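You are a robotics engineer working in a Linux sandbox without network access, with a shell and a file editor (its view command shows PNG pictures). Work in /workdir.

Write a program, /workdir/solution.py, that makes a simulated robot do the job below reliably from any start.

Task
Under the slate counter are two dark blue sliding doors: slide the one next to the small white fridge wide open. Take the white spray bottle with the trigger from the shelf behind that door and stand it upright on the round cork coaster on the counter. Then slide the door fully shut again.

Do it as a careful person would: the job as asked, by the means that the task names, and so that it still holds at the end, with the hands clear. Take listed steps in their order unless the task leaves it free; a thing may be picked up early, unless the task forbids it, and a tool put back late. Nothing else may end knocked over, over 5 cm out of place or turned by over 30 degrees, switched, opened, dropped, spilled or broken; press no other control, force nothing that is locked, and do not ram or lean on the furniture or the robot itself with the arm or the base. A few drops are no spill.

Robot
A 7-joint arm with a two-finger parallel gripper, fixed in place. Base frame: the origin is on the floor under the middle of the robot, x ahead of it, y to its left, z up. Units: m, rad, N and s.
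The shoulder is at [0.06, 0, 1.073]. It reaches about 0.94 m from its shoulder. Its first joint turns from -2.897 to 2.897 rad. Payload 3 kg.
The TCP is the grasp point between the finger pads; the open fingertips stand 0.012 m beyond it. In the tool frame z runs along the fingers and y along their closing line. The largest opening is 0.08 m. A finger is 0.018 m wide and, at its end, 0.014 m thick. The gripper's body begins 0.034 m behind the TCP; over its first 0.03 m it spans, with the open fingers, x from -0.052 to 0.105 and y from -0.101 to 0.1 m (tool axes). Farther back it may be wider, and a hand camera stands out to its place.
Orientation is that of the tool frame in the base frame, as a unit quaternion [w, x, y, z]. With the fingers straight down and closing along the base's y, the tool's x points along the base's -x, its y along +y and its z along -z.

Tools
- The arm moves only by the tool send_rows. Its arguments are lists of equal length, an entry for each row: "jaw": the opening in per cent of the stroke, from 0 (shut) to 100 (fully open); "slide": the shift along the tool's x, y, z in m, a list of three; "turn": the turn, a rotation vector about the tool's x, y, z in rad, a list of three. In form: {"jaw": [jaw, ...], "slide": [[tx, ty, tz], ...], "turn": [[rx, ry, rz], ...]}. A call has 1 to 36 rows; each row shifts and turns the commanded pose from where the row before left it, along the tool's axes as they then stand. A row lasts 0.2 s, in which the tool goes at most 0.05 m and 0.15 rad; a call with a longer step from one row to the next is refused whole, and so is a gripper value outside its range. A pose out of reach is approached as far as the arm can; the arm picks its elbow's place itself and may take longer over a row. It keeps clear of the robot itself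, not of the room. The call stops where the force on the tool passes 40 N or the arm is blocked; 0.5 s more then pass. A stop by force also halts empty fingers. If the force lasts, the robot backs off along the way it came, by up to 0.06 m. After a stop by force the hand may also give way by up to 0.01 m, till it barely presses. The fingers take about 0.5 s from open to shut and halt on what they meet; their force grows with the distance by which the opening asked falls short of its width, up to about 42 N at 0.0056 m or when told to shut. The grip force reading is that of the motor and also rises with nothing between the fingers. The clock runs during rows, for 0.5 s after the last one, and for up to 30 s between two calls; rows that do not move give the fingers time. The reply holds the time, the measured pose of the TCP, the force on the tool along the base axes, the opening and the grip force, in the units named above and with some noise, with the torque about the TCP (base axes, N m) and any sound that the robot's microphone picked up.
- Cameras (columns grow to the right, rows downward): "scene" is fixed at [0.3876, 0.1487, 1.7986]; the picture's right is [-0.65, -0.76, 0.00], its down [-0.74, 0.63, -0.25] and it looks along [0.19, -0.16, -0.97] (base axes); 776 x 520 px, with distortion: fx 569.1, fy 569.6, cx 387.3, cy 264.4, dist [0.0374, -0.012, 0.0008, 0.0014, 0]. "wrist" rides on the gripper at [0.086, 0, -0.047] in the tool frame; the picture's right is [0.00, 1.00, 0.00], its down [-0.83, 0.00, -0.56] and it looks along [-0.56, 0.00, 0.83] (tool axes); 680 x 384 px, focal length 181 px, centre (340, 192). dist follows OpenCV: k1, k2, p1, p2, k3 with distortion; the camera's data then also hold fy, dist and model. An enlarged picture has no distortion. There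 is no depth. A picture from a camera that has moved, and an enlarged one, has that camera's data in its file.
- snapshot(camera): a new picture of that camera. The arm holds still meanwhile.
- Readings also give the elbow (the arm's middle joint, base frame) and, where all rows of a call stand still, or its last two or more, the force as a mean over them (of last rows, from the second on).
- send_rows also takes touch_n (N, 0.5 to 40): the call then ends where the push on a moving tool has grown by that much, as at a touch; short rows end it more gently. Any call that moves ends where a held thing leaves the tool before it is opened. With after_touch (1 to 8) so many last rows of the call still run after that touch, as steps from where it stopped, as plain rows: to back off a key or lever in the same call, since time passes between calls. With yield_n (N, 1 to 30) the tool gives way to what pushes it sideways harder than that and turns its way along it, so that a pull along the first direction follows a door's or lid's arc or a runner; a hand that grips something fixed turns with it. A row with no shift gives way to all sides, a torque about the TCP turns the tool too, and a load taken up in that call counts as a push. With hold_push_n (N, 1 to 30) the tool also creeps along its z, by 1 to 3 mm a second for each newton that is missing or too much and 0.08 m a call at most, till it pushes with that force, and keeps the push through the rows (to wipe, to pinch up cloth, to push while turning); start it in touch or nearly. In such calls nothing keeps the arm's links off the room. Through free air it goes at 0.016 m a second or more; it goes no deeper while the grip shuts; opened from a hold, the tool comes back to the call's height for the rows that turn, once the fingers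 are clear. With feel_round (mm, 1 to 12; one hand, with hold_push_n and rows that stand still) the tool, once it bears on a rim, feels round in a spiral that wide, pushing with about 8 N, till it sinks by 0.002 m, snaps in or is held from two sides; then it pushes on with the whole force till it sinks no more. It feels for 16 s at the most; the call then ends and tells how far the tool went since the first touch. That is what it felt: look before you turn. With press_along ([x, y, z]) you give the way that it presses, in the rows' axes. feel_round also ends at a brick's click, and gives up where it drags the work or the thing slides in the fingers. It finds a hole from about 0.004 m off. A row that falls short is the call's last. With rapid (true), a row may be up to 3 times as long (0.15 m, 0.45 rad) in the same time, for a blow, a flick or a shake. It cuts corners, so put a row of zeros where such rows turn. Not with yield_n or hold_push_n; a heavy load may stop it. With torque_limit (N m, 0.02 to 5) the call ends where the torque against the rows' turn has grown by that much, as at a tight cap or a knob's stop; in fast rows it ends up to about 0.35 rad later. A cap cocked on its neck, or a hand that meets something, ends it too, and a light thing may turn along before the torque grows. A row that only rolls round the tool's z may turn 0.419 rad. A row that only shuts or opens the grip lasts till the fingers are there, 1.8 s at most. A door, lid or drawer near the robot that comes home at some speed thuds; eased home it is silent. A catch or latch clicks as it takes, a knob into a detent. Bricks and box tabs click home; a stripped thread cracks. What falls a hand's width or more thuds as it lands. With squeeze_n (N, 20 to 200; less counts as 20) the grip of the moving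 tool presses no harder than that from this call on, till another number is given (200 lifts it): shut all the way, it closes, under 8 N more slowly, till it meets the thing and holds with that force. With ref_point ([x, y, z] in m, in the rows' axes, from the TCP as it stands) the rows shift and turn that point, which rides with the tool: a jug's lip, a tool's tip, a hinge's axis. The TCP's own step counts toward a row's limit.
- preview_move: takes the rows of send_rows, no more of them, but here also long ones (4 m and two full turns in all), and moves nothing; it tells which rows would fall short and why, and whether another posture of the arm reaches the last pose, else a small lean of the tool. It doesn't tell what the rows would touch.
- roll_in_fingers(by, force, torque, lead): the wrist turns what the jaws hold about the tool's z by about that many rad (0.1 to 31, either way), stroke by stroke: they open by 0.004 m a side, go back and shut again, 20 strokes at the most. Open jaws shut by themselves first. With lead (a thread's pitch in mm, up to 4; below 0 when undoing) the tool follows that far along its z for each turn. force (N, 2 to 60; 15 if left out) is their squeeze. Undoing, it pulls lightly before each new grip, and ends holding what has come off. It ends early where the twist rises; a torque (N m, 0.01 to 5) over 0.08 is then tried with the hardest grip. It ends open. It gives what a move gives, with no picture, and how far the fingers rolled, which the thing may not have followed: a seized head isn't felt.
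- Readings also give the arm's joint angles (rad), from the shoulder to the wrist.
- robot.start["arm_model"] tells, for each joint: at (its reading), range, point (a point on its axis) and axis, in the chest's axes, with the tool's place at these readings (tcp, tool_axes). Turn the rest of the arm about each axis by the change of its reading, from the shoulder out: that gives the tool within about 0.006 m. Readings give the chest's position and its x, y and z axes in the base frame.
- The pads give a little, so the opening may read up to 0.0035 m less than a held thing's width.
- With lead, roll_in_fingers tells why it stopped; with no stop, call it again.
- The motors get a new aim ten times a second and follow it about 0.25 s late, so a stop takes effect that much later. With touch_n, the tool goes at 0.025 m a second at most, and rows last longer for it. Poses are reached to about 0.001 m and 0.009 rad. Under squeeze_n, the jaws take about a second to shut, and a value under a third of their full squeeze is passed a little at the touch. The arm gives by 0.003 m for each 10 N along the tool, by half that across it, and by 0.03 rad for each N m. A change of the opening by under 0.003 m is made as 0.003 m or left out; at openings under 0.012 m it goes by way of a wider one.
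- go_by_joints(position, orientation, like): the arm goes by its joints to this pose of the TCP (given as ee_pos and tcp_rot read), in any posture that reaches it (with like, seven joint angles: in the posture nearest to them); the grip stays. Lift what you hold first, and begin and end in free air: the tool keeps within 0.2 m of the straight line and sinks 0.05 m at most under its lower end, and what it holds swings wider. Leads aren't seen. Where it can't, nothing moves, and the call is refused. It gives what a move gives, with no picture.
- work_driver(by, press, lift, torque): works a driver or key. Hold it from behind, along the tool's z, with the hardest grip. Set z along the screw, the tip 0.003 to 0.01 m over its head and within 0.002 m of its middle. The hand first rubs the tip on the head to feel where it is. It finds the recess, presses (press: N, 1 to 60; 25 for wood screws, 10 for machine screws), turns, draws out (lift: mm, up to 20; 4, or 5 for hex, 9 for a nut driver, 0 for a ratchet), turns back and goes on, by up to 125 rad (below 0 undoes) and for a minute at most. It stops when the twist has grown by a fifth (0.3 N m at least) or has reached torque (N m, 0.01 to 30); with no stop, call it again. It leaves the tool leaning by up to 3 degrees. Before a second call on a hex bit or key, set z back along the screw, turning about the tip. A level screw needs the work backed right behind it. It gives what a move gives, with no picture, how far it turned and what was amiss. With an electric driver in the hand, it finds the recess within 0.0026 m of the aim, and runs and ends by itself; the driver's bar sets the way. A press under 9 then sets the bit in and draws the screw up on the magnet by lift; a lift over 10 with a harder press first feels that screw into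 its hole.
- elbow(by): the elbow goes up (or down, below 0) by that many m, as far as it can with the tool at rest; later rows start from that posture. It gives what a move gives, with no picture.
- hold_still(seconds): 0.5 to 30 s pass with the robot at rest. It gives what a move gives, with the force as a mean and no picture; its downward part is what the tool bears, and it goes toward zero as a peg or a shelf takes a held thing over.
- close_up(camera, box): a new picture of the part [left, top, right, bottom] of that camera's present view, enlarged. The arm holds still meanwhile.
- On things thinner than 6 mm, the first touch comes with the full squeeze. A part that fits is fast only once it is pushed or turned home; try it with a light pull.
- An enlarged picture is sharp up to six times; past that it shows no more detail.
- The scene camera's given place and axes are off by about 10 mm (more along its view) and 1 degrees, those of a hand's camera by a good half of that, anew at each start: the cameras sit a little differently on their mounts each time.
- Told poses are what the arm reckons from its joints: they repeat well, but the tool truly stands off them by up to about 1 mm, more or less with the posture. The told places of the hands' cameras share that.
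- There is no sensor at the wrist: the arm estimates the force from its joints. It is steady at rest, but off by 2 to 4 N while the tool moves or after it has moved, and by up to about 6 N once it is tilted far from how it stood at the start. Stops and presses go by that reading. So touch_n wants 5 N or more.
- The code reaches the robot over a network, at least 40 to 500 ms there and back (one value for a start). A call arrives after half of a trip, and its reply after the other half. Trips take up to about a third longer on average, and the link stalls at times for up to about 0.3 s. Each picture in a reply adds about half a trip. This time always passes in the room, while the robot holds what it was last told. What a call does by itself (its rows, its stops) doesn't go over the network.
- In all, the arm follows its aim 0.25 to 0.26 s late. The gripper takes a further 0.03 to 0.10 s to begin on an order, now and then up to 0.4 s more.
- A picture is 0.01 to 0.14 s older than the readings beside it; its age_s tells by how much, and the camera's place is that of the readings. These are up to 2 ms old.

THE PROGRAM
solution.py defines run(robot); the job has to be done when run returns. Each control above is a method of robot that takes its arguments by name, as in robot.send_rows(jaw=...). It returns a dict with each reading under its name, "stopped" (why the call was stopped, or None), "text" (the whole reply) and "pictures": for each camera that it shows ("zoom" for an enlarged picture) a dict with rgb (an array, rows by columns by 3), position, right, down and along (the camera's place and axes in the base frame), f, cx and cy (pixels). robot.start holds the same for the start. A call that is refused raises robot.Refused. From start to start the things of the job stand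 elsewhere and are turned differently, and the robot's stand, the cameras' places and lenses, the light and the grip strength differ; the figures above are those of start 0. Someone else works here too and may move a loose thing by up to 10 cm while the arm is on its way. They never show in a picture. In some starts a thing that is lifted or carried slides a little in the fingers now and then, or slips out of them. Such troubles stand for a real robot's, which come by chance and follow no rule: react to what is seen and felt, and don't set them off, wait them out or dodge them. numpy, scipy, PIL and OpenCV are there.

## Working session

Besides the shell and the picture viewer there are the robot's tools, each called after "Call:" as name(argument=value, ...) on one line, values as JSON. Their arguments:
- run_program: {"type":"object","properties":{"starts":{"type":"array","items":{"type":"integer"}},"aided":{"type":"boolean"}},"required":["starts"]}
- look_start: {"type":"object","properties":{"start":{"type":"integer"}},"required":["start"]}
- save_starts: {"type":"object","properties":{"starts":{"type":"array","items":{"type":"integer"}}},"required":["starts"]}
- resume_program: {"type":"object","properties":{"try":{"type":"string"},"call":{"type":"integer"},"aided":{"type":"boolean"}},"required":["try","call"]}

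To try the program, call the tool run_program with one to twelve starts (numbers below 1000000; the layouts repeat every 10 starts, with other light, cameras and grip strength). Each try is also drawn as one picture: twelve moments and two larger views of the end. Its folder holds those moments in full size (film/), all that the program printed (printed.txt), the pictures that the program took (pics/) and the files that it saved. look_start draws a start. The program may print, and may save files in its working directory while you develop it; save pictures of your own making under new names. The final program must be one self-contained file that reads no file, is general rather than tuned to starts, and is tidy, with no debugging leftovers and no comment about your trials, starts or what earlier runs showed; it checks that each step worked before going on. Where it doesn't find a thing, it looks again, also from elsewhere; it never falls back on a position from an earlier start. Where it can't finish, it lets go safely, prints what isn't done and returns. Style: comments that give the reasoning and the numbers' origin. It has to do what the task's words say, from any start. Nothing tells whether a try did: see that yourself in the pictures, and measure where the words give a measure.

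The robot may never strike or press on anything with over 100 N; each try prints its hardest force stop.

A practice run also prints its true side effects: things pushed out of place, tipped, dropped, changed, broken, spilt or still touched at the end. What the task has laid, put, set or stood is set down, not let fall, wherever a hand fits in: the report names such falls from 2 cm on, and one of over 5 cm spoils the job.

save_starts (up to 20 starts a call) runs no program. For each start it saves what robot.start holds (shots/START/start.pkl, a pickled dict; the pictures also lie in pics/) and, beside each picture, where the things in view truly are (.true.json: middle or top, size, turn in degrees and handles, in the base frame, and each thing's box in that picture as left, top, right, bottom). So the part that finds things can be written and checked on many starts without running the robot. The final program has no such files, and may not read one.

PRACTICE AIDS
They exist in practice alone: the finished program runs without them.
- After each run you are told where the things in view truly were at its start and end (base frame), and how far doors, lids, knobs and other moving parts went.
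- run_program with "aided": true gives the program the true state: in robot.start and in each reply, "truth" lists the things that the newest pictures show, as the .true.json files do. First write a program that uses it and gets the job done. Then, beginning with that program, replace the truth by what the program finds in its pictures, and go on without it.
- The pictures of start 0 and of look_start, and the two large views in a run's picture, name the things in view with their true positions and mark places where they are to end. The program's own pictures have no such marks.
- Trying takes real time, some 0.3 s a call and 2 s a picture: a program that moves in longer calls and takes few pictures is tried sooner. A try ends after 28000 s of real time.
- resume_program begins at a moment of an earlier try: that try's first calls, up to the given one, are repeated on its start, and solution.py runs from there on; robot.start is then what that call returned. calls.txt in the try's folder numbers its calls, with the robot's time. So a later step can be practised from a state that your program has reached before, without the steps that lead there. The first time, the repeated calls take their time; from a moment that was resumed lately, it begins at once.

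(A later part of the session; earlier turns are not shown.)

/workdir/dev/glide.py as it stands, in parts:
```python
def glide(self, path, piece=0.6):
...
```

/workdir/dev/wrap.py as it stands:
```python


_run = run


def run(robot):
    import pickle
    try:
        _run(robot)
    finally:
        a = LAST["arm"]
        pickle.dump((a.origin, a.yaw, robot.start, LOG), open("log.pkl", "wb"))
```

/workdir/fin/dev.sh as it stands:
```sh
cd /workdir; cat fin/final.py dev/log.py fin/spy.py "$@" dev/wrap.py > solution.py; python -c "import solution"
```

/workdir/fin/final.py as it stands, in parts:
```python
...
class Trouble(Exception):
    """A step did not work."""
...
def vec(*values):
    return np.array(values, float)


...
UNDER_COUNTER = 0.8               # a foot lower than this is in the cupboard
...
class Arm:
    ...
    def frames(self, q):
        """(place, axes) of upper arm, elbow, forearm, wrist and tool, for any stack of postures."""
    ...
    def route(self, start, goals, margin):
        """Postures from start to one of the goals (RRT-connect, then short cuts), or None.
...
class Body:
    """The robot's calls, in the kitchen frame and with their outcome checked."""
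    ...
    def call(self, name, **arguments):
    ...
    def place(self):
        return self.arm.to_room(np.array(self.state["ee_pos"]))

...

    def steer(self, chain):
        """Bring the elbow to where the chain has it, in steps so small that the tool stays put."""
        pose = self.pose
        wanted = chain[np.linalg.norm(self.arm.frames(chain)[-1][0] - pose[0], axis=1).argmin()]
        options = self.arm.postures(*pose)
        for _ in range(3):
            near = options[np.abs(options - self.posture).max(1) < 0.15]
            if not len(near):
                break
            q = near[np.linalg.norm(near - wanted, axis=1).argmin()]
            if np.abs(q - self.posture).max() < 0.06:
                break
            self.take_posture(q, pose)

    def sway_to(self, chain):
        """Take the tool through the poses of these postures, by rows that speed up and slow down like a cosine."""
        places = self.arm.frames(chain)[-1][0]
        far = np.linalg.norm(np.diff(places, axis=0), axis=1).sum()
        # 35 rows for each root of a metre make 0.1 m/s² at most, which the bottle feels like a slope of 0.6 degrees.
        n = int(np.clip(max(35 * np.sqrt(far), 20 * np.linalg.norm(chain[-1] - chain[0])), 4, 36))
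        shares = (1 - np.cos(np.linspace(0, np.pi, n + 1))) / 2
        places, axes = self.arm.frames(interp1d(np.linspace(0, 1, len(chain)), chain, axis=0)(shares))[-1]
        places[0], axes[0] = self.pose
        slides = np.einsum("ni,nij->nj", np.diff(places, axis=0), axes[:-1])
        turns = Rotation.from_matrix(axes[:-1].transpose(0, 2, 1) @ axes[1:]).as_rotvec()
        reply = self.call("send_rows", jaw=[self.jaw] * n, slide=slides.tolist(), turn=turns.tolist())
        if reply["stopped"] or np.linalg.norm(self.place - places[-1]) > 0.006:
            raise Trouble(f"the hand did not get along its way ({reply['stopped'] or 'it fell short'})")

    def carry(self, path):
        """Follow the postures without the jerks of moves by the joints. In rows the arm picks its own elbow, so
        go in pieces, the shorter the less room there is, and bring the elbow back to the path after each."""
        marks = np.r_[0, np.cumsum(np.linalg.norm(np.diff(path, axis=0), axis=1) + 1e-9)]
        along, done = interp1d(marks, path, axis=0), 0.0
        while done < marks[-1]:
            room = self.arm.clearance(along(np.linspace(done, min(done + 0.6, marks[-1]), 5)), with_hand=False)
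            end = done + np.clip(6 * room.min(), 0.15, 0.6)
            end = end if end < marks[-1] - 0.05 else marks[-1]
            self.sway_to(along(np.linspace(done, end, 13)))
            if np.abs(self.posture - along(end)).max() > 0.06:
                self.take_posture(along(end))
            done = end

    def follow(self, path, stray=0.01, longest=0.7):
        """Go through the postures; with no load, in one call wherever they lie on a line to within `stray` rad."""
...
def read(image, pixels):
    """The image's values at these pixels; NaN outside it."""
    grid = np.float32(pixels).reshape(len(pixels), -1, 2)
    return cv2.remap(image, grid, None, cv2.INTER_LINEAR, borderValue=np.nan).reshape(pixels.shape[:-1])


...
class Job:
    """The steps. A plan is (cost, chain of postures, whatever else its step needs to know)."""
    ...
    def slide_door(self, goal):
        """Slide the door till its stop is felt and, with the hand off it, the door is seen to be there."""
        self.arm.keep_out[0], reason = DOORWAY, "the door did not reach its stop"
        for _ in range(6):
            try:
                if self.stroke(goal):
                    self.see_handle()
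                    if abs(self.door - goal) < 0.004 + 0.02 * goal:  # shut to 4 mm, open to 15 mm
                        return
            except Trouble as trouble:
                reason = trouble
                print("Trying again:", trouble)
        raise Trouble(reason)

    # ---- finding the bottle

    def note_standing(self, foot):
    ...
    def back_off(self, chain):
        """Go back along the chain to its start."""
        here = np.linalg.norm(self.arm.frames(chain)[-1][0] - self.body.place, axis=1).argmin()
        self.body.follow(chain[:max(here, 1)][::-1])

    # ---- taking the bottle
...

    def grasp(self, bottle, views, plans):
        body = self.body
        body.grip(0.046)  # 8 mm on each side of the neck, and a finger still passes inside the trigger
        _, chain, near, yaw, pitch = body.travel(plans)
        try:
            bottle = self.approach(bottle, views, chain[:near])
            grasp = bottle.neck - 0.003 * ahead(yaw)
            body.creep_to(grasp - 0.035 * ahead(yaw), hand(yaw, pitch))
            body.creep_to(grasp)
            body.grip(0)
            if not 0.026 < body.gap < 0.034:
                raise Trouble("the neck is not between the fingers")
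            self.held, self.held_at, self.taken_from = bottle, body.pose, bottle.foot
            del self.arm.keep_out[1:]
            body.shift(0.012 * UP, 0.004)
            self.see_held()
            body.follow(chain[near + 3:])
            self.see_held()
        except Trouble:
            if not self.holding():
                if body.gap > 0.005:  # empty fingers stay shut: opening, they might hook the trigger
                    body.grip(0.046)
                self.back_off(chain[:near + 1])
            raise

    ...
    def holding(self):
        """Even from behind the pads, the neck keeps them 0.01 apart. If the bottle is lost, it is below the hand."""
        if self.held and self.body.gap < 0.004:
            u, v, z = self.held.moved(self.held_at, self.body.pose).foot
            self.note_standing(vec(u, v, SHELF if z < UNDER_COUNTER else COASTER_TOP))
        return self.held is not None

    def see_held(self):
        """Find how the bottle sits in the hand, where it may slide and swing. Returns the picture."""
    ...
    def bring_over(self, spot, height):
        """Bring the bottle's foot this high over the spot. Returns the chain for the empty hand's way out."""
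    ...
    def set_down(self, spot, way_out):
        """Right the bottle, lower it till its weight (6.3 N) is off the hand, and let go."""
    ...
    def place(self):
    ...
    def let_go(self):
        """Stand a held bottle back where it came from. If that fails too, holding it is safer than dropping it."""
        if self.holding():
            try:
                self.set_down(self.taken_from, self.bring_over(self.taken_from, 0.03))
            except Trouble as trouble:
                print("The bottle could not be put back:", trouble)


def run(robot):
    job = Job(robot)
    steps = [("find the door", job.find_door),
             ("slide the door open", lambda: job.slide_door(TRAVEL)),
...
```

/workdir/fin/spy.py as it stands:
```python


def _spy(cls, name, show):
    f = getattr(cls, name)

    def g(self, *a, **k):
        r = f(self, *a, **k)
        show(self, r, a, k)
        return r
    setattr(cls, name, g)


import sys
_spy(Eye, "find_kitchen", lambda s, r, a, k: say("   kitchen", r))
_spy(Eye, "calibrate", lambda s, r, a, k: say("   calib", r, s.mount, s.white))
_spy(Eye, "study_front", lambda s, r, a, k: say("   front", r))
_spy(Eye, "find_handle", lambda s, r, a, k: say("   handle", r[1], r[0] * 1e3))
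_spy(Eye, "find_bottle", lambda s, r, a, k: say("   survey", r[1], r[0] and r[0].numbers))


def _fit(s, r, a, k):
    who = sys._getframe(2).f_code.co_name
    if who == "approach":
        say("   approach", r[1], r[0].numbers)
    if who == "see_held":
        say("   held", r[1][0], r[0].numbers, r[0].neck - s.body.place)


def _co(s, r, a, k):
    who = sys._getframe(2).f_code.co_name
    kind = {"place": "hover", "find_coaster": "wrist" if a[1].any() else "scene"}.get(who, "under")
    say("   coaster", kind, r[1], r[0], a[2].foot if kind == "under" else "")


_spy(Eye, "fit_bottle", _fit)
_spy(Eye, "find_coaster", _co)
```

Call:
run_program(starts=[366,300,355,311], aided=true)

```text
start 366: the program ran to its end; ended at 265 s after 155 calls; force stops 0; side effects: none; picture: runs/042_start366/film.png
truly, at the start (base frame, m): shelf cupboard sliding door middle [0.381, 0.551, 0.441], slid to 0.0 (shut 0.0, open 0.54); cork coaster middle [0.472, 0.641, 0.913], turned 113.0 degrees
truly, at the end (base frame, m): shelf cupboard sliding door middle [-0.001, 0.932, 0.441], slid to 0.54 (shut 0.0, open 0.54); desengordurante bottle middle [0.622, 0.572, 0.575], turned -64.0 degrees; cork coaster middle [0.472, 0.641, 0.913], turned 113.0 degrees; desengordurante bottle trigger middle [0.606, 0.605, 0.665], turned to -0.0 degrees (shut 0.0, open 20.0); sponge middle [0.498, 0.676, 0.456]; sponge middle [0.413, 0.761, 0.456]; sponge middle [0.328, 0.846, 0.456]
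truly, parts that move: shelf cupboard sliding door slides from 0 (shut) to 540 (open) mm: 0 at the start, 0 to 540 on the way, 540 at the end; small fridge door turns from 0 (shut) to 112 (open) degrees: 0 at the start, 0 to 0 on the way, 0 at the end; sink cupboard sliding door slides from 0 (shut) to 540 (open) mm: 0 at the start, 0 to 0 on the way, 0 at the end; desengordurante bottle trigger turns from 0 (shut) to 20 (open) degrees: -0 at the start, -0 to -0 on the way, -0 at the end
Trying again: the coaster was not found
Trying again: the coaster was not found
Trying again: the coaster was not found
Not done: stand the bottle on the coaster, slide the door shut, take the hand well clear (the bottle could not be set down on the coaster).

start 300: the program ran to its end; ended at 244 s after 152 calls; force stops 0; side effects: degreaser is still touched; degreaser trigger is still touched; picture: runs/042_start300/film.png
truly, at the start (base frame, m): shelf cupboard sliding door middle [0.659, 0.07, 0.441], slid to 0.0 (shut 0.0, open 0.54); cork coaster middle [0.733, 0.03, 0.913], turned 102.0 degrees
truly, at the end (base frame, m): shelf cupboard sliding door middle [0.659, 0.61, 0.441], slid to 0.54 (shut 0.0, open 0.54); desengordurante bottle middle [0.84, -0.101, 0.591], turned -107.0 degrees; cork coaster middle [0.733, 0.03, 0.913], turned 102.0 degrees; desengordurante bottle trigger middle [0.847, -0.065, 0.682], turned to -0.0 degrees (shut 0.0, open 20.0); small basket middle [1.01, -0.05, 0.985], turned 180.0 degrees; salt crock middle [1.01, 0.12, 0.945], turned 180.0 degrees
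truly, parts that move: shelf cupboard sliding door slides from 0 (shut) to 540 (open) mm: 0 at the start, 0 to 540 on the way, 540 at the end; small fridge door turns from 0 (shut) to 112 (open) degrees: 0 at the start, 0 to 0 on the way, 0 at the end; sink cupboard sliding door slides from 0 (shut) to 540 (open) mm: 0 at the start, 0 to 0 on the way, 0 at the end; desengordurante bottle trigger turns from 0 (shut) to 20 (open) degrees: -0 at the start, -0 to -0 on the way, -0 at the end
Trying again: the coaster was not found
Trying again: the coaster was not found
Trying again: the coaster was not found
Not done: stand the bottle on the coaster, slide the door shut, take the hand well clear (the bottle could not be set down on the coaster).
The bottle could not be put back: the hand did not get to its place

start 355: the program ran to its end; ended at 299 s after 155 calls; force stops 2, the hardest at 43 N; side effects: none; picture: runs/042_start355/film.png
truly, at the start (base frame, m): shelf cupboard sliding door middle [0.708, 0.02, 0.441], slid to 0.0 (shut 0.0, open 0.54); cork coaster middle [0.777, 0.018, 0.913], turned 123.0 degrees
truly, at the end (base frame, m): shelf cupboard sliding door middle [0.708, 0.56, 0.441], slid to 0.54 (shut 0.0, open 0.54); desengordurante bottle middle [0.854, -0.117, 0.575], turned -129.0 degrees; cork coaster middle [0.777, 0.018, 0.913], turned 123.0 degrees; desengordurante bottle trigger middle [0.877, -0.088, 0.665], turned to -0.0 degrees (shut 0.0, open 20.0); sponge middle [0.873, 0.053, 0.456]; sponge middle [0.867, 0.134, 0.456]; sponge middle [0.863, 0.25, 0.456]
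truly, parts that move: shelf cupboard sliding door slides from 0 (shut) to 540 (open) mm: 0 at the start, 0 to 540 on the way, 540 at the end; small fridge door turns from 0 (shut) to 112 (open) degrees: 0 at the start, 0 to 0 on the way, 0 at the end; sink cupboard sliding door slides from 0 (shut) to 540 (open) mm: 0 at the start, 0 to 0 on the way, 0 at the end; desengordurante bottle trigger turns from 0 (shut) to 20 (open) degrees: -0 at the start, -0 to -0 on the way, -0 at the end
Trying again: the hand did not get along its way (stopped in row 4: the force on the tool passed its limit at 40 N (the readings are from after the stop); the commanded pose is now the measured one)
Trying again: the hand did not get along its way (stopped in row 6: the force on the tool passed its limit at 43 N (the readings are from after the stop); the commanded pose is now the measured one)
Trying again: the coaster was not found
Trying again: the coaster was not found
Not done: stand the bottle on the coaster, slide the door shut, take the hand well clear (the bottle could not be set down on the coaster).

start 311: the program ran to its end; ended at 238 s after 137 calls; force stops 0; side effects: none; picture: runs/042_start311/film.png
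truly, at the start (base frame, m): shelf cupboard sliding door middle [0.487, 0.303, 0.441], slid to 0.0 (shut 0.0, open 0.54); cork coaster middle [0.623, 0.392, 0.913], turned 115.0 degrees; lid middle [0.495, 0.665, 1.143], turned -65.0 degrees; dish soap bottle middle [0.495, 0.665, 1.029], turned -65.0 degrees; salt crock lid middle [0.7, 0.587, 1.025], turned -135.0 degrees
truly, at the end (base frame, m): shelf cupboard sliding door middle [0.105, 0.685, 0.441], slid to 0.54 (shut 0.0, open 0.54); desengordurante bottle middle [0.758, 0.331, 0.575], turned -49.0 degrees; cork coaster middle [0.623, 0.392, 0.913], turned 115.0 degrees; desengordurante bottle trigger middle [0.734, 0.358, 0.665], turned to -0.0 degrees (shut 0.0, open 20.0); sponge middle [0.629, 0.431, 0.456]; sponge middle [0.544, 0.516, 0.456]; sponge middle [0.46, 0.601, 0.456]
truly, parts that move: shelf cupboard sliding door slides from 0 (shut) to 540 (open) mm: 0 at the start, 0 to 540 on the way, 540 at the end; small fridge door turns from 0 (shut) to 112 (open) degrees: 0 at the start, 0 to 0 on the way, 0 at the end; sink cupboard sliding door slides from 0 (shut) to 540 (open) mm: 0 at the start, 0 to 0 on the way, 0 at the end; desengordurante bottle trigger turns from 0 (shut) to 20 (open) degrees: -0 at the start, -0 to -0 on the way, -0 at the end
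Trying again: the coaster was not found
Trying again: the coaster was not found
Trying again: the coaster was not found
Not done: stand the bottle on the coaster, slide the door shut, take the hand well clear (the bottle could not be set down on the coaster).
```

```bash
cd /workdir; awk '/held/{f=1} f' runs/042_start355/trace.txt | cut -c1-175 | sed 's/ ff [0-9.]* / /' | head -90
```

```text
   held 0.83 [ 0.1643  0.1471  0.6408  0.0185  0.0071 -0.0565] [ 0.0033 -0.0003 -0.0012]
79 send_ro 138.2 [0.1531 0.1477 0.6457] F [ -1.9  -0.8 -12.6] gap 0.0302 q [-0.53  1.55  0.46  1.13  2.56  0.94 -0.15] cl 0.041 sl 0.18 {} stopped in row 4: the force o
        BOTTLE [0.1553 0.1516 0.581 ] yaw -4.9 tilt 1 [0.45 0.72] rel [ 0.0022  0.0039 -0.0647]
80 snapshot
        BOTTLE [0.1553 0.1516 0.581 ] yaw -4.9 tilt 0 [0.45 0.72] rel [ 0.0022  0.0039 -0.0647]
   coaster scene 0.91 [0.08  0.274 0.916] 
81 send_ro 141.8 [0.13   0.2355 0.6395] F [-0.2 -2.3 -3.7] gap 0.0289 q [-0.49  1.5   0.45  1.26  2.39  1.   -0.09] cl 0.037 sl 0.22 {}  
        BOTTLE [0.1312 0.2406 0.575 ] yaw 8.1 tilt 0 [0.44 0.71] rel [ 0.0012  0.0051 -0.0645]
82 send_ro 144.7 [0.0956 0.3119 0.6387] F [ 0.6 -5.9 16.6] gap 0.0291 q [-0.45  1.46  0.44  1.38  2.22  1.07 -0.05] cl 0.034 sl 0.26 {}  
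        BOTTLE [0.1031 0.3146 0.576 ] yaw 19.1 tilt 7 [0.44 0.72] rel [ 0.0075  0.0027 -0.0627]
83 send_ro 147.0 [0.0801 0.3401 0.6354] F [-3.2  4.3 -1.7] gap 0.0294 q [-0.44  1.46  0.44  1.42  2.17  1.09 -0.06] cl 0.037 sl 0.27 {} stopped in row 6: the force on 
        BOTTLE [0.0901 0.3456 0.573 ] yaw 21.1 tilt 10 [0.43 0.71] rel [ 0.01    0.0054 -0.0624]
84 snapshot
        BOTTLE [0.0911 0.3456 0.574 ] yaw 21.1 tilt 9 [0.43 0.71] rel [ 0.011   0.0054 -0.0614]
   coaster scene 0.92 [0.08  0.274 0.916] 
85 send_ro 151.0 [0.0214 0.4125 0.6122] F [ 0.9  0.5 -7.1] gap 0.0291 q [-0.38  1.46  0.41  1.51  2.01  1.12 -0.01] cl 0.052 sl 0.27 {}  
        BOTTLE [0.028  0.4195 0.55  ] yaw 35.1 tilt 7 [0.41 0.69] rel [ 0.0066  0.007  -0.0622]
86 send_ro 154.2 [-0.0725  0.4965  0.6038] F [ 1.   2.6 -4.7] gap 0.0291 q [-0.29  1.43  0.38  1.63  1.77  1.18  0.01] cl 0.065 sl 0.30 {}  
        BOTTLE [-0.0691  0.5054  0.542 ] yaw 55.1 tilt 7 [0.4  0.68] rel [ 0.0034  0.0089 -0.0618]
87 go_by_j 155.3 [-0.0722  0.4959  0.6026] F [ 0.7  2.7 -5.1] gap 0.0291 q [-0.36  1.46  0.44  1.62  1.7   1.12  0.  ] cl 0.067 sl 0.26 off 0.02  
        BOTTLE [-0.0691  0.5054  0.54  ] yaw 55.1 tilt 7 [0.4  0.68] rel [ 0.0031  0.0095 -0.0626]
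88 send_ro 158.5 [-0.1819  0.4466  0.5589] F [ 0.7  2.7 -3.4] gap 0.0289 q [-0.39  1.49  0.28  1.7   1.41  1.29  0.  ] cl 0.116 sl 0.24 {}  
        BOTTLE [-0.183   0.4552  0.496 ] yaw 70.1 tilt 5 [0.36 0.63] rel [-0.0011  0.0086 -0.0629]
89 send_ro 162.2 [-0.3357  0.3102  0.5325] F [ 2.4  0.  -3.3] gap 0.0291 q [-0.44  1.51 -0.    1.71  0.96  1.53 -0.07] cl 0.137 sl 0.22 {}  
        BOTTLE [-0.3389  0.3101  0.469 ] yaw 91.1 tilt 3 [0.33 0.6 ] rel [-0.0032 -0.0001 -0.0635]
90 go_by_j 163.4 [-0.3364  0.3098  0.5315] F [ 0.9  1.5 -3.1] gap 0.0291 q [-0.53  1.51  0.06  1.72  0.88  1.47 -0.03] cl 0.140 sl 0.21 off 0.01  
        BOTTLE [-0.3399  0.3101  0.468 ] yaw 91.1 tilt 3 [0.33 0.6 ] rel [-0.0035  0.0003 -0.0635]
91 send_ro 166.1 [-0.3893  0.242   0.5422] F [ 0.4  1.8 -3.1] gap 0.0291 q [-0.55  1.48 -0.06  1.72  0.71  1.56 -0.09] cl 0.105 sl 0.24 {}  
        BOTTLE [-0.3918  0.241   0.479 ] yaw 99.1 tilt 3 [0.34 0.62] rel [-0.0025 -0.001  -0.0632]
92 send_ro 168.7 [-0.4292  0.1796  0.5571] F [-0.8  0.7 -2.7] gap 0.0291 q [-0.57  1.46 -0.15  1.7   0.56  1.63 -0.14] cl 0.068 sl 0.26 {}  
        BOTTLE [-0.4317  0.179   0.493 ] yaw 105.1 tilt 3 [0.36 0.63] rel [-0.0025 -0.0006 -0.0641]
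93 send_ro 171.2 [-0.4628  0.1146  0.5793] F [ 1.8  1.9 -2.6] gap 0.0291 q [-0.58  1.44 -0.24  1.67  0.4   1.7  -0.2 ] cl 0.034 sl 0.29 {}  
        BOTTLE [-0.4656  0.1139  0.516 ] yaw 113.1 tilt 3 [0.38 0.65] rel [-0.0028 -0.0007 -0.0633]
94 send_ro 173.6 [-0.4924  0.0676  0.6018] F [ 0.1  0.6 -2.6] gap 0.0291 q [-0.56  1.41 -0.31  1.68  0.28  1.72 -0.28] cl 0.035 sl 0.32 {}  
        BOTTLE [-0.4946  0.0669  0.538 ] yaw 119.1 tilt 3 [0.4  0.68] rel [-0.0022 -0.0007 -0.0638]
95 send_ro 176.0 [-0.5098  0.0205  0.6333] F [ 0.9  0.8 -2.6] gap 0.0291 q [-0.54  1.36 -0.38  1.69  0.16  1.74 -0.35] cl 0.060 sl 0.37 {}  
        BOTTLE [-0.5115  0.0189  0.57  ] yaw 126.1 tilt 3 [0.43 0.71] rel [-0.0017 -0.0016 -0.0633]
96 go_by_j 177.0 [-0.5096  0.0208  0.6316] F [ 0.1  0.3 -1.7] gap 0.0291 q [-0.49  1.38 -0.42  1.68  0.2   1.74 -0.39] cl 0.059 sl 0.35 off 0.03  
        BOTTLE [-0.5115  0.0189  0.568 ] yaw 126.1 tilt 3 [0.43 0.7 ] rel [-0.0019 -0.0019 -0.0636]
97 send_ro 180.0 [-0.5089 -0.0521  0.7027] F [ 0.3  0.1 -7.9] gap 0.0291 q [-0.43  1.28 -0.52  1.7  -0.    1.78 -0.49] cl 0.121 sl 0.45 {}  
        BOTTLE [-0.5104 -0.0541  0.639 ] yaw 137.1 tilt 2 [0.5  0.78] rel [-0.0015 -0.002  -0.0637]
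98 go_by_j 181.2 [-0.5092 -0.0515  0.7011] F [-0.3 -0.5 -7.5] gap 0.0291 q [-0.29  1.37 -0.65  1.7   0.12  1.79 -0.61] cl 0.119 sl 0.36 off 0.00  
        BOTTLE [-0.5104 -0.0541  0.638 ] yaw 137.1 tilt 2 [0.5  0.77] rel [-0.0012 -0.0026 -0.0631]
99 send_ro 184.5 [-0.4465 -0.1097  0.8288] F [-1.8 -2.  -9.2] gap 0.0291 q [-0.1   1.15 -0.78  1.77 -0.17  1.78 -0.74] cl 0.114 sl 0.58 {}  
        BOTTLE [-0.4464 -0.1121  0.765 ] yaw 156.1 tilt 3 [0.63 0.9 ] rel [ 0.0001 -0.0024 -0.0638]
100 go_by_j 185.8 [-0.4457 -0.1096  0.8285] F [-1.  -1.2 -8.5] gap 0.0291 q [ 0.04  1.31 -0.93  1.77 -0.03  1.77 -0.89] cl 0.110 sl 0.42 off 0.04  
        BOTTLE [-0.4464 -0.1121  0.765 ] yaw 156.1 tilt 2 [0.63 0.9 ] rel [-0.0007 -0.0025 -0.0635]
101 send_ro 188.7 [-0.3879 -0.1121  0.9253] F [-1.2 -1.9 -8.9] gap 0.0291 q [ 0.21  1.15 -1.04  1.82 -0.2   1.78 -0.97] cl 0.070 sl 0.57 {}  
        BOTTLE [-0.3884 -0.114   0.862 ] yaw 167.1 tilt 2 [0.73 1.  ] rel [-0.0005 -0.0019 -0.0633]
102 go_by_j 189.9 [-0.3881 -0.1124  0.9247] F [-3.1 -2.3 -7.3] gap 0.0291 q [ 0.28  1.28 -1.13  1.82 -0.1   1.76 -1.08] cl 0.070 sl 0.44 off 0.06  
        BOTTLE [-0.3884 -0.115   0.861 ] yaw 167.1 tilt 2 [0.72 1.  ] rel [-0.0003 -0.0026 -0.0637]
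103 send_ro 193.1 [-0.3177 -0.097   1.0329] F [-1.7 -2.  -9.6] gap 0.0291 q [ 0.46  1.15 -1.26  1.81 -0.29  1.77 -1.19] cl 0.078 sl 0.58 {}  
        BOTTLE [-0.3174 -0.0989  0.969 ] yaw 179.1 tilt 2 [0.83 1.11] rel [ 0.0003 -0.0019 -0.0639]
104 go_by_j 194.2 [-0.3172 -0.0961  1.0321] F [-1.9 -2.8 -9.3] gap 0.0291 q [ 0.5   1.26 -1.33  1.82 -0.2   1.74 -1.27] cl 0.072 sl 0.47 off 0.06  
        BOTTLE [-0.3174 -0.0979  0.969 ] yaw 180.1 tilt 2 [0.83 1.1 ] rel [-0.0002 -0.0018 -0.0631]
105 send_ro 197.6 [-0.2078 -0.0575  1.1018] F [ -2.3  -3.9 -11.5] gap 0.0291 q [ 0.75  1.17 -1.42  1.83 -0.36  1.52 -1.34] cl 0.101 sl 0.55 {}  
        BOTTLE [-0.2064 -0.0588  1.038 ] yaw 206.1 tilt 3 [0.9  1.18] rel [ 0.0014 -0.0013 -0.0638]
106 go_by_j 198.7 [-0.2072 -0.0572  1.1013] F [ -1.4  -3.6 -10.7] gap 0.0291 q [ 0.76  1.27 -1.47  1.83 -0.28  1.5  -1.4 ] cl 0.092 sl 0.45 off 0.05  
        BOTTLE [-0.2064 -0.0588  1.038 ] yaw 206.1 tilt 2 [0.9  1.17] rel [ 0.0008 -0.0016 -0.0633]
107 send_ro 202.5 [-0.068   0.0588  1.1716] F [ -2.8  -3.7 -11.6] gap 0.0289 q [ 1.08  1.18 -1.57  1.85 -0.42  1.16 -1.46] cl 0.122 sl 0.54 {}  
        BOTTLE [-0.0676  0.0554  1.107 ] yaw 242.1 tilt 0 [0.97 1.24] rel [ 0.0004 -0.0034 -0.0646]
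108 go_by_j 203.6 [-0.0687  0.0588  1.1719] F [ -3.3  -4.  -11.4] gap 0.0289 q [ 1.09  1.28 -1.62  1.87 -0.32  1.12 -1.52] cl 0.124 sl 0.45 off 0.06  
        BOTTLE [-0.0676  0.0544  1.108 ] yaw 242.1 tilt 0 [0.97 1.24] rel [ 0.0011 -0.0044 -0.0639]
109 send_ro 207.4 [0.0245 0.2381 1.2025] F [ -2.8  -3.9 -14.3] gap 0.0289 q [ 1.39  1.22 -1.68  1.94 -0.39  0.66 -1.53] cl 0.139 sl 0.51 {}  
        BOTTLE [0.0272 0.2365 1.138 ] yaw -78.9 tilt 1 [1.   1.27] rel [ 0.0027 -0.0016 -0.0645]
110 go_by_j 208.4 [0.0246 0.2376 1.2022] F [ -2.1  -2.4 -13.3] gap 0.0289 q [ 1.39  1.21 -1.67  1.94 -0.43  0.65 -1.5 ] cl 0.139 sl 0.52 off 0.25  
        BOTTLE [0.0282 0.2355 1.138 ] yaw -78.9 tilt 0 [1.   1.27] rel [ 0.0036 -0.0021 -0.0642]
111 send_ro 212.6 [0.0281 0.4829 1.1976] F [ -2.2  -2.1 -14.8] gap 0.0289 q [ 1.69  1.23 -1.71  2.01 -0.5   0.2  -1.43] cl 0.134 sl 0.50 {}  
        BOTTLE [0.0319 0.4835 1.133 ] yaw -39.9 tilt 0 [1.   1.27] rel [ 0.0038  0.0006 -0.0646]
112 go_by_j 214.0 [0.0286 0.4821 1.1977] F [ -2.2  -1.6 -15.4] gap 0.0289 q [ 1.68  1.32 -1.71  2.04 -0.19  0.16 -1.66] cl 0.104 sl 0.40 off 0.08  
        BOTTLE [0.0329 0.4825 1.133 ] yaw -39.9 tilt 0 [1.   1.27] rel [ 0.0043  0.0004 -0.0647]
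113 send_ro 217.2 [-0.0029  0.5965  1.1763] F [ -1.2  -1.7 -14.4] gap 0.0289 q [ 1.8   1.34 -1.69  2.04 -0.21  0.   -1.61] cl 0.095 sl 0.39 {}  
        BOTTLE [0.0008 0.5985 1.112 ] yaw -23.9 tilt 0 [0.98 1.25] rel [ 0.0037  0.002  -0.0643]
114 go_by_j 218.2 [-0.0024  0.5967  1.1762] F [ -1.1  -0.8 -14.5] gap 0.0289 q [ 1.79  1.34 -1.68  2.04 -0.21  0.   -1.61] cl 0.094 sl 0.39 off 0.09  
        BOTTLE [0.0008 0.5985 1.111 ] yaw -23.9 tilt 0 [0.98 1.25] rel [ 0.0032  0.0018 -0.0652]
115 snapshot
   held 0.97 [-0.0001  0.5953  1.1658  0.0021  0.0247 -0.4171] [ 0.0023 -0.0014 -0.0104]
   coaster wrist 0.93 [0.09  0.288 0.916] 
116 snapshot
   coaster scene 0.91 [0.08  0.274 0.916] 
117 send_ro 221.2 [-0.0016  0.5967  1.1845] F [ -1.6  -1.4 -15.4] gap 0.0289 q [ 1.79  1.33 -1.7   2.03 -0.22  0.01 -1.62] cl 0.098 sl 0.39 {}  
        BOTTLE [0.0018 0.5985 1.12  ] yaw -23.9 tilt 0 [0.98 1.25] rel [ 0.0034  0.0018 -0.0645]
118 snapshot
   held 0.97 [ 0.0007  0.5955  1.1745 -0.0025  0.0186 -0.4183] [ 0.0022 -0.0011 -0.01  ]
   coaster wrist 0.9 [0.09  0.288 0.916] 
119 send_ro 226.1 [0.0254 0.6116 1.2077] F [ -3.4  -1.6 -14.8] gap 0.0289 q [ 1.71  1.3  -1.67  1.85 -0.18  0.19 -1.69] cl 0.108 sl 0.43 {}  
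        BOTTLE [0.0288 0.6135 1.143 ] yaw -28.9 tilt 0 [1.01 1.28] rel [ 0.0034  0.0019 -0.0647]
120 go_by_j 227.7 [0.0257 0.6115 1.2067] F [ -3.1  -1.8 -14.3] gap 0.0289 q [ 1.72  1.14 -1.63  1.82 -0.63  0.24 -1.36] cl 0.155 sl 0.59 off 0.03  
        BOTTLE [0.0298 0.6125 1.142 ] yaw -27.9 tilt 0 [1.01 1.28] rel [ 0.0041  0.001  -0.0647]
121 send_ro 230.7 [0.0371 0.6332 1.2021] F [ -2.   -2.3 -13.7] gap 0.0289 q [ 1.67  1.13 -1.57  1.72 -0.61  0.32 -1.39] cl 0.153 sl 0.60 {}  
```

```bash
cd /workdir; tail -22 runs/042_start300/trace.txt | cut -c1-300 | sed 's/ ff [0-9.]* / /'
```

```text
        BOTTLE [0.1168 0.2043 0.601 ] yaw -18.1 tilt 13 [0.46 0.75] rel [-0.003   0.0099 -0.0599]
142 send_ro 232.2 [0.1432 0.1694 0.6626] F [-1.2  3.7 -6.3] gap 0.0294 q [-0.1   1.38  0.28  1.4  -2.43  1.47 -0.45] cl 0.024 sl 0.35 {}  
        BOTTLE [0.1408 0.1782 0.603 ] yaw -18.1 tilt 12 [0.46 0.75] rel [-0.0024  0.0088 -0.0596]
143 send_ro 233.9 [0.1635 0.1495 0.6613] F [-1.3  3.  -7.4] gap 0.0294 q [-0.11  1.42  0.26  1.3  -2.44  1.4  -0.48] cl 0.026 sl 0.31 {}  
        BOTTLE [0.1608 0.1582 0.602 ] yaw -18.1 tilt 12 [0.46 0.75] rel [-0.0027  0.0087 -0.0593]
144 go_by_j 235.0 [0.1635 0.1498 0.6612] F [-0.5  3.1 -7.2] gap 0.0294 q [-0.12  1.42  0.28  1.3  -2.46  1.41 -0.48] cl 0.026 sl 0.31 off 0.09  
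        BOTTLE [0.1608 0.1592 0.601 ] yaw -18.1 tilt 12 [0.46 0.75] rel [-0.0027  0.0094 -0.0602]
145 send_ro 236.6 [0.1834 0.1301 0.6622] F [-1.2  4.5 -5.9] gap 0.0294 q [-0.11  1.46  0.23  1.18 -2.43  1.33 -0.5 ] cl 0.019 sl 0.27 {}  
        BOTTLE [0.1808 0.1392 0.602 ] yaw -18.1 tilt 12 [0.46 0.75] rel [-0.0026  0.0091 -0.0602]
146 go_by_j 237.6 [0.1833 0.1301 0.6611] F [-0.8  2.6 -7.2] gap 0.0294 q [-0.2   1.49  0.36  1.19 -2.56  1.38 -0.56] cl 0.021 sl 0.24 off 0.03  
147 send_ro 239.0 [0.1936 0.1196 0.6619] F [-1.7  4.9 -6.7] gap 0.0294 q [-0.13  1.49  0.24  1.12 -2.46  1.3  -0.52] cl 0.017 sl 0.24 {}  
        BOTTLE [0.1918 0.1292 0.602 ] yaw -18.1 tilt 12 [0.46 0.75] rel [-0.0019  0.0096 -0.0599]
148 go_by_j 240.0 [0.1942 0.1184 0.6614] F [-1.   4.4 -7.1] gap 0.0294 q [-0.18  1.51  0.3   1.12 -2.52  1.32 -0.55] cl 0.018 sl 0.22 off 0.09  
        BOTTLE [0.1918 0.1272 0.602 ] yaw -18.1 tilt 12 [0.46 0.75] rel [-0.0025  0.0088 -0.0594]
149 snapshot
   held 0.99 [ 0.1947  0.1163  0.6544  0.1979  0.1346 -0.2663] [ 0.0005 -0.0021 -0.007 ]
150 send_ro 242.3 [0.1954 0.1188 0.6564] F [-0.3  4.7 -5.8] gap 0.0294 q [-0.01  1.69  0.11  0.86 -2.44  1.42 -0.52] cl 0.028 sl 0.04 {'touch_n': 8}  
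        BOTTLE [0.2007 0.1162 0.596 ] yaw -17.1 tilt 2 [0.46 0.73] rel [ 0.0053 -0.0026 -0.0604]
151 snapshot
   held 0.99 [ 0.1963  0.1152  0.6498  0.0048  0.0084 -0.2671] [ 0.0009 -0.0036 -0.0066]
152 send_ro 244.0 [0.1951 0.1191 0.6516] F [-1.   3.6 -6.8] gap 0.0294 q [-0.01  1.73  0.11  0.8  -2.44  1.42 -0.52] cl 0.032 sl 0.00 {'touch_n': 8}  
        BOTTLE [0.2017 0.1162 0.591 ] yaw -17.1 tilt 2 [0.46 0.73] rel [ 0.0066 -0.0029 -0.0606]
```

```bash
cd /workdir; python - <<'E'
p='fin/final.py'; s=open(p).read()
def rep(a,b):
    global s
    assert s.count(a)==1,(s.count(a),a)
    s=s.replace(a,b)
rep('''    def steer(self, chain):
        """Bring the elbow to where the chain has it, in steps so small that the tool stays put."""
        pose = self.pose
        wanted = chain[np.linalg.norm(self.arm.frames(chain)[-1][0] - pose[0], axis=1).argmin()]
''','''    def progress(self, chain):
        """The index of the posture that has the tool nearest to where it is."""
        return int(np.linalg.norm(self.arm.frames(chain)[-1][0] - self.place, axis=1).argmin())

    def steer(self, chain):
        """Bring the elbow to where the chain has it, in steps so small that the tool stays put."""
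        pose, wanted = self.pose, chain[self.progress(chain)]
''')
rep('''        here = np.linalg.norm(self.arm.frames(chain)[-1][0] - self.body.place, axis=1).argmin()
        self.body.follow(chain[:max(here, 1)][::-1])
''','''        self.body.follow(chain[:max(self.body.progress(chain), 1)][::-1])
''')
rep("def sway_to(self, chain):","def glide(self, chain):")
rep("self.sway_to(","self.glide(")
rep('''        reply = self.call("send_rows", jaw=[self.jaw] * n, slide=slides.tolist(), turn=turns.tolist())
''','''        wary = {"touch_n": 12} if self.state.get("stopped") else {}  # after a stop, something may be in the way
        reply = self.call("send_rows", jaw=[self.jaw] * n, slide=slides.tolist(), turn=turns.tolist(), **wary)
''')
rep('''    def grasp(self, bottle, views, plans):
''','''    def carry_out(self, chain):
        """Keep to the straight way out, also after a stop: a slip of the bottle may jolt the hand into one."""
        for _ in range(3):
            self.see_held()
            try:
                return self.body.follow(chain[self.body.progress(chain) + 1:])
            except Trouble as trouble:
                print("Trying again:", trouble)
        raise Trouble("the bottle's way out is blocked")

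    def grasp(self, bottle, views, plans):
''')
rep('''            self.see_held()
            body.follow(chain[near + 3:])
            self.see_held()
''','''            self.carry_out(chain[near + 2:])
            self.see_held()
''')
rep('''            except Trouble as trouble:
                print("Trying again:", trouble)
            if self.holding():
                self.place()
''','''            except Trouble as trouble:
                if self.holding():  # it is not in free air, where routes have to begin
                    raise
                print("Trying again:", trouble)
            if self.holding():
                self.place()
''')
rep('''        """Stand a held bottle back where it came from. If that fails too, holding it is safer than dropping it."""
        if self.holding():
            try:
                self.set_down(self.taken_from, self.bring_over(self.taken_from, 0.03))
            except Trouble as trouble:
                print("The bottle could not be put back:", trouble)
''','''        """Stand a held bottle back where it came from. If that fails too, holding it is safer than dropping it."""
        if not self.holding():
            return
        u, v, z = self.taken_from
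        spot = vec(min(u, 0.14) if z < UNDER_COUNTER else u, v, z)  # the shelf's front is within easier reach
        inside = self.body.place[0] > 0.05 and self.body.place[2] < UNDER_COUNTER
        try:
            self.set_down(spot, [] if inside else self.bring_over(spot, 0.03))
        except Trouble as trouble:
            print("The bottle could not be put back:", trouble)
''')
open(p,'w').write(s)
E
grep -n "def place" -A16 fin/final.py | tail -18; awk 'length>120' fin/final.py
cat > dev/inject3.py <<'E'


# A false stop in the first piece of the way out, and in the third piece of the route.
_glide, _N = Body.glide, [0]


def _g(self, chain):
    _N[0] += 1
    if _N[0] in (1, 3, 12):
        _glide(self, chain[:5])
        self.state["stopped"] = "a false stop"
        raise Trouble("a false stop")
    _glide(self, chain)


Body.glide = _g
E
bash fin/dev.sh dev/inject3.py
```

```text
--
1181:    def place(self):
1182-        for _ in range(3):
1183-            try:
1184-                self.coaster = self.find_coaster()
1185-                self.set_down(self.coaster, self.bring_over(self.coaster, 0.06))
1186-                return
1187-            except Trouble as trouble:
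1188-                print("Trying again:", trouble)
1189-                if not self.holding():
1190-                    self.body.shift(-0.08 * level(self.body.axes[:, 2]), 0.005, touch_n=8)
1191-                    return
1192-        raise Trouble("the bottle could not be set down on the coaster")
1193-
1194-    def on_coaster(self, bottle, views):
1195-        """Within 2 cm of its middle the coaster bears the bottle well. The foot hides all of it but the front
1196-        rim, a fifth at most; if less than half of that shows in either view, it is still where it was seen."""
1197-        found = [self.eye.find_coaster(view, self.eye.mount, bottle) for view in views]
```

Call:
run_program(starts=[355,300,311,388], aided=true)

```text
start 355: the program ran to its end; ended at 337 s after 193 calls; force stops 1, the hardest at 40 N; side effects: none; picture: runs/043_start355/film.png
truly, at the start (base frame, m): shelf cupboard sliding door middle [0.708, 0.02, 0.441], slid to 0.0 (shut 0.0, open 0.54); cork coaster middle [0.777, 0.018, 0.913], turned 123.0 degrees
truly, at the end (base frame, m): shelf cupboard sliding door middle [0.708, 0.02, 0.441], slid to 0.0 (shut 0.0, open 0.54); desengordurante bottle middle [0.785, 0.022, 1.051], turned -143.0 degrees; cork coaster middle [0.777, 0.018, 0.913], turned 123.0 degrees
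truly, parts that move: shelf cupboard sliding door slides from 0 (shut) to 540 (open) mm: 0 at the start, 0 to 540 on the way, 0 at the end; small fridge door turns from 0 (shut) to 112 (open) degrees: 0 at the start, 0 to 0 on the way, 0 at the end; desengordurante bottle trigger turns from 0 (shut) to 20 (open) degrees: -0 at the start, -0 to -0 on the way, -0 at the end; sink cupboard sliding door slides from 0 (shut) to 540 (open) mm: 0 at the start, 0 to 0 on the way, 0 at the end
Trying again: the hand did not get along its way (stopped in row 4: the force on the tool passed its limit at 40 N (the readings are from after the stop); the commanded pose is now the measured one)
Trying again: a false stop
Trying again: a false stop
Done: the bottle stands on the coaster and the door is shut.

start 300: the program ran to its end; ended at 213 s after 139 calls; force stops 0; side effects: none; picture: runs/043_start300/film.png
truly, at the start (base frame, m): shelf cupboard sliding door middle [0.659, 0.07, 0.441], slid to 0.0 (shut 0.0, open 0.54); cork coaster middle [0.733, 0.03, 0.913], turned 102.0 degrees
truly, at the end (base frame, m): shelf cupboard sliding door middle [0.659, 0.07, 0.441], slid to 0.0 (shut 0.0, open 0.54); desengordurante bottle middle [0.74, 0.034, 1.051], turned -107.0 degrees; cork coaster middle [0.733, 0.03, 0.913], turned 102.0 degrees; small fridge door middle [0.655, -0.556, 0.451], turned to 0.0 degrees (shut 0.0, open 112.0)
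truly, parts that move: shelf cupboard sliding door slides from 0 (shut) to 540 (open) mm: 0 at the start, 0 to 540 on the way, 0 at the end; small fridge door turns from 0 (shut) to 112 (open) degrees: 0 at the start, 0 to 0 on the way, 0 at the end; sink cupboard sliding door slides from 0 (shut) to 540 (open) mm: 0 at the start, 0 to 0 on the way, 0 at the end; desengordurante bottle trigger turns from 0 (shut) to 20 (open) degrees: -0 at the start, -0 to -0 on the way, -0 at the end
Trying again: a false stop
Trying again: a false stop
Trying again: a false stop
Done: the bottle stands on the coaster and the door is shut.

start 311: the program ran to its end; ended at 289 s after 174 calls; force stops 0; side effects: none; picture: runs/043_start311/film.png
truly, at the start (base frame, m): shelf cupboard sliding door middle [0.487, 0.303, 0.441], slid to 0.0 (shut 0.0, open 0.54); cork coaster middle [0.623, 0.392, 0.913], turned 115.0 degrees; lid middle [0.495, 0.665, 1.143], turned -65.0 degrees; dish soap bottle middle [0.495, 0.665, 1.029], turned -65.0 degrees; salt crock lid middle [0.7, 0.587, 1.025], turned -135.0 degrees
truly, at the end (base frame, m): shelf cupboard sliding door middle [0.487, 0.303, 0.441], slid to -0.0 (shut 0.0, open 0.54); desengordurante bottle middle [0.63, 0.399, 1.051], turned -65.0 degrees; cork coaster middle [0.623, 0.392, 0.913], turned 115.0 degrees; small fridge door middle [0.927, -0.142, 0.451], turned to 0.0 degrees (shut 0.0, open 112.0)
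truly, parts that move: shelf cupboard sliding door slides from 0 (shut) to 540 (open) mm: 0 at the start, 0 to 540 on the way, -0 at the end; small fridge door turns from 0 (shut) to 112 (open) degrees: 0 at the start, 0 to 0 on the way, 0 at the end; sink cupboard sliding door slides from 0 (shut) to 540 (open) mm: 0 at the start, 0 to 0 on the way, 0 at the end; desengordurante bottle trigger turns from 0 (shut) to 20 (open) degrees: -0 at the start, -0 to -0 on the way, -0 at the end
Trying again: a false stop
Trying again: a false stop
Trying again: a false stop
Done: the bottle stands on the coaster and the door is shut.

start 388: the program ran to its end; ended at 266 s after 153 calls; force stops 0; side effects: none; picture: runs/043_start388/film.png
truly, at the start (base frame, m): shelf cupboard sliding door middle [0.416, 0.444, 0.441], slid to 0.0 (shut 0.0, open 0.54); cork coaster middle [0.557, 0.539, 0.913], turned 98.0 degrees
truly, at the end (base frame, m): shelf cupboard sliding door middle [0.416, 0.444, 0.441], slid to 0.0 (shut 0.0, open 0.54); desengordurante bottle middle [0.564, 0.545, 1.051], turned -80.0 degrees; cork coaster middle [0.557, 0.539, 0.913], turned 98.0 degrees; small fridge door middle [0.856, 0.0, 0.451], turned to 0.0 degrees (shut 0.0, open 112.0)
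truly, parts that move: shelf cupboard sliding door slides from 0 (shut) to 540 (open) mm: 0 at the start, 0 to 540 on the way, 0 at the end; small fridge door turns from 0 (shut) to 112 (open) degrees: 0 at the start, 0 to 0 on the way, 0 at the end; sink cupboard sliding door slides from 0 (shut) to 540 (open) mm: 0 at the start, 0 to 0 on the way, 0 at the end; desengordurante bottle trigger turns from 0 (shut) to 20 (open) degrees: -0 at the start, -0 to -0 on the way, -0 at the end
Trying again: a false stop
Trying again: a false stop
Trying again: a false stop
Done: the bottle stands on the coaster and the door is shut.
```

```bash
cd /workdir; awk '/held/{f=1} f' runs/043_start355/trace.txt | cut -c1-175 | sed 's/ ff [0-9.]* / /' | head -24; cat > dev/inject4.py <<'E'


_glide, _fc, _N = Body.glide, Job.find_coaster, [0]


def _g(self, chain):
    _N[0] += 1
    if self.arm.yaw > 0.3 and _N[0] in (2, 3, 4):
        _glide(self, chain[:5])
        self.state["stopped"] = "a false stop"
        raise Trouble("a false stop")
    _glide(self, chain)


def _coaster(self):
    _fc(self)
    raise Trouble("the coaster was not found")


Body.glide, Job.find_coaster = _g, _coaster
E
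bash fin/dev.sh dev/inject4.py
```

```text
   held 0.83 [ 0.1635  0.1498  0.6404  0.0278 -0.0005 -0.0431] [ 0.0023  0.0001 -0.0007]
110 send_ro 181.7 [0.1554 0.1493 0.6454] F [ -0.1   0.3 -13.6] gap 0.0304 q [-0.52  1.55  0.46  1.11  2.57  0.94 -0.14] cl 0.041 sl 0.17 {} stopped in row 4: the force 
        BOTTLE [0.1564 0.1536 0.581 ] yaw -2.9 tilt 0 [0.45 0.72] rel [ 0.001   0.0043 -0.0644]
111 snapshot
        BOTTLE [0.1564 0.1536 0.58  ] yaw -2.9 tilt 0 [0.44 0.72] rel [ 0.001   0.0043 -0.0654]
   held 0.83 [ 0.1572  0.1495  0.6345  0.0233  0.0036 -0.0428] [ 0.0017  0.0002 -0.0109]
112 send_ro 184.7 [0.1292 0.1486 0.6565] F [ -1.6  -0.3 -14.3] gap 0.0289 q [-0.6   1.46  0.47  1.31  2.57  1.01 -0.19] cl 0.044 sl 0.27 {'touch_n': 12}  
        BOTTLE [0.1304 0.1525 0.592 ] yaw -5.9 tilt 0 [0.46 0.73] rel [ 0.0012  0.0039 -0.0645]
113 send_ro 186.3 [0.1178 0.1485 0.6594] F [ -1.2   0.1 -13.7] gap 0.0289 q [-0.62  1.43  0.47  1.38  2.57  1.04 -0.21] cl 0.049 sl 0.29 {}  
        BOTTLE [0.1194 0.1525 0.595 ] yaw -5.9 tilt 0 [0.46 0.73] rel [ 0.0016  0.004  -0.0644]
114 snapshot
   held 0.83 [ 0.1203  0.1488  0.6482  0.0217  0.0011 -0.0893] [ 0.0024  0.0003 -0.0112]
115 send_ro 190.2 [0.0663 0.1478 0.6594] F [ -1.5  -0.4 -12.5] gap 0.0289 q [-0.71  1.35  0.46  1.61  2.54  1.16 -0.26] cl 0.086 sl 0.32 {'touch_n': 12}  
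        BOTTLE [0.0684 0.1514 0.595 ] yaw -4.9 tilt 0 [0.46 0.73] rel [ 0.0021  0.0036 -0.0644]
116 send_ro 192.4 [0.0194 0.1496 0.6592] F [ -0.9   0.5 -13.4] gap 0.0289 q [-0.78  1.3   0.45  1.79  2.52  1.25 -0.3 ] cl 0.117 sl 0.34 {}  
        BOTTLE [0.0214 0.1533 0.595 ] yaw -5.9 tilt 0 [0.46 0.73] rel [ 0.002   0.0037 -0.0642]
117 snapshot
        BOTTLE [0.0214 0.1523 0.595 ] yaw -5.9 tilt 0 [0.46 0.73] rel [ 0.002   0.0027 -0.0642]
   held 0.96 [ 0.0217  0.1484  0.6486  0.0171  0.0005 -0.0871] [ 0.0023 -0.0013 -0.0106]
118 snapshot
   coaster scene 0.92 [0.08  0.276 0.916] 
119 send_ro 198.2 [-0.0739  0.3244  0.6501] F [ -0.7  -0.5 -12.9] gap 0.0289 q [-0.63  1.24  0.36  1.96  2.    1.27 -0.17] cl 0.124 sl 0.48 {}  
        BOTTLE [-0.0749  0.3292  0.586 ] yaw 33.1 tilt 0 [0.45 0.72] rel [-0.001   0.0048 -0.0641]
120 send_ro 201.6 [-0.1987  0.4163  0.6702] F [  2.2   2.1 -11.3] gap 0.0289 q [-0.47  1.13  0.27  2.08  1.47  1.32 -0.03] cl 0.100 sl 0.59 {}  
```

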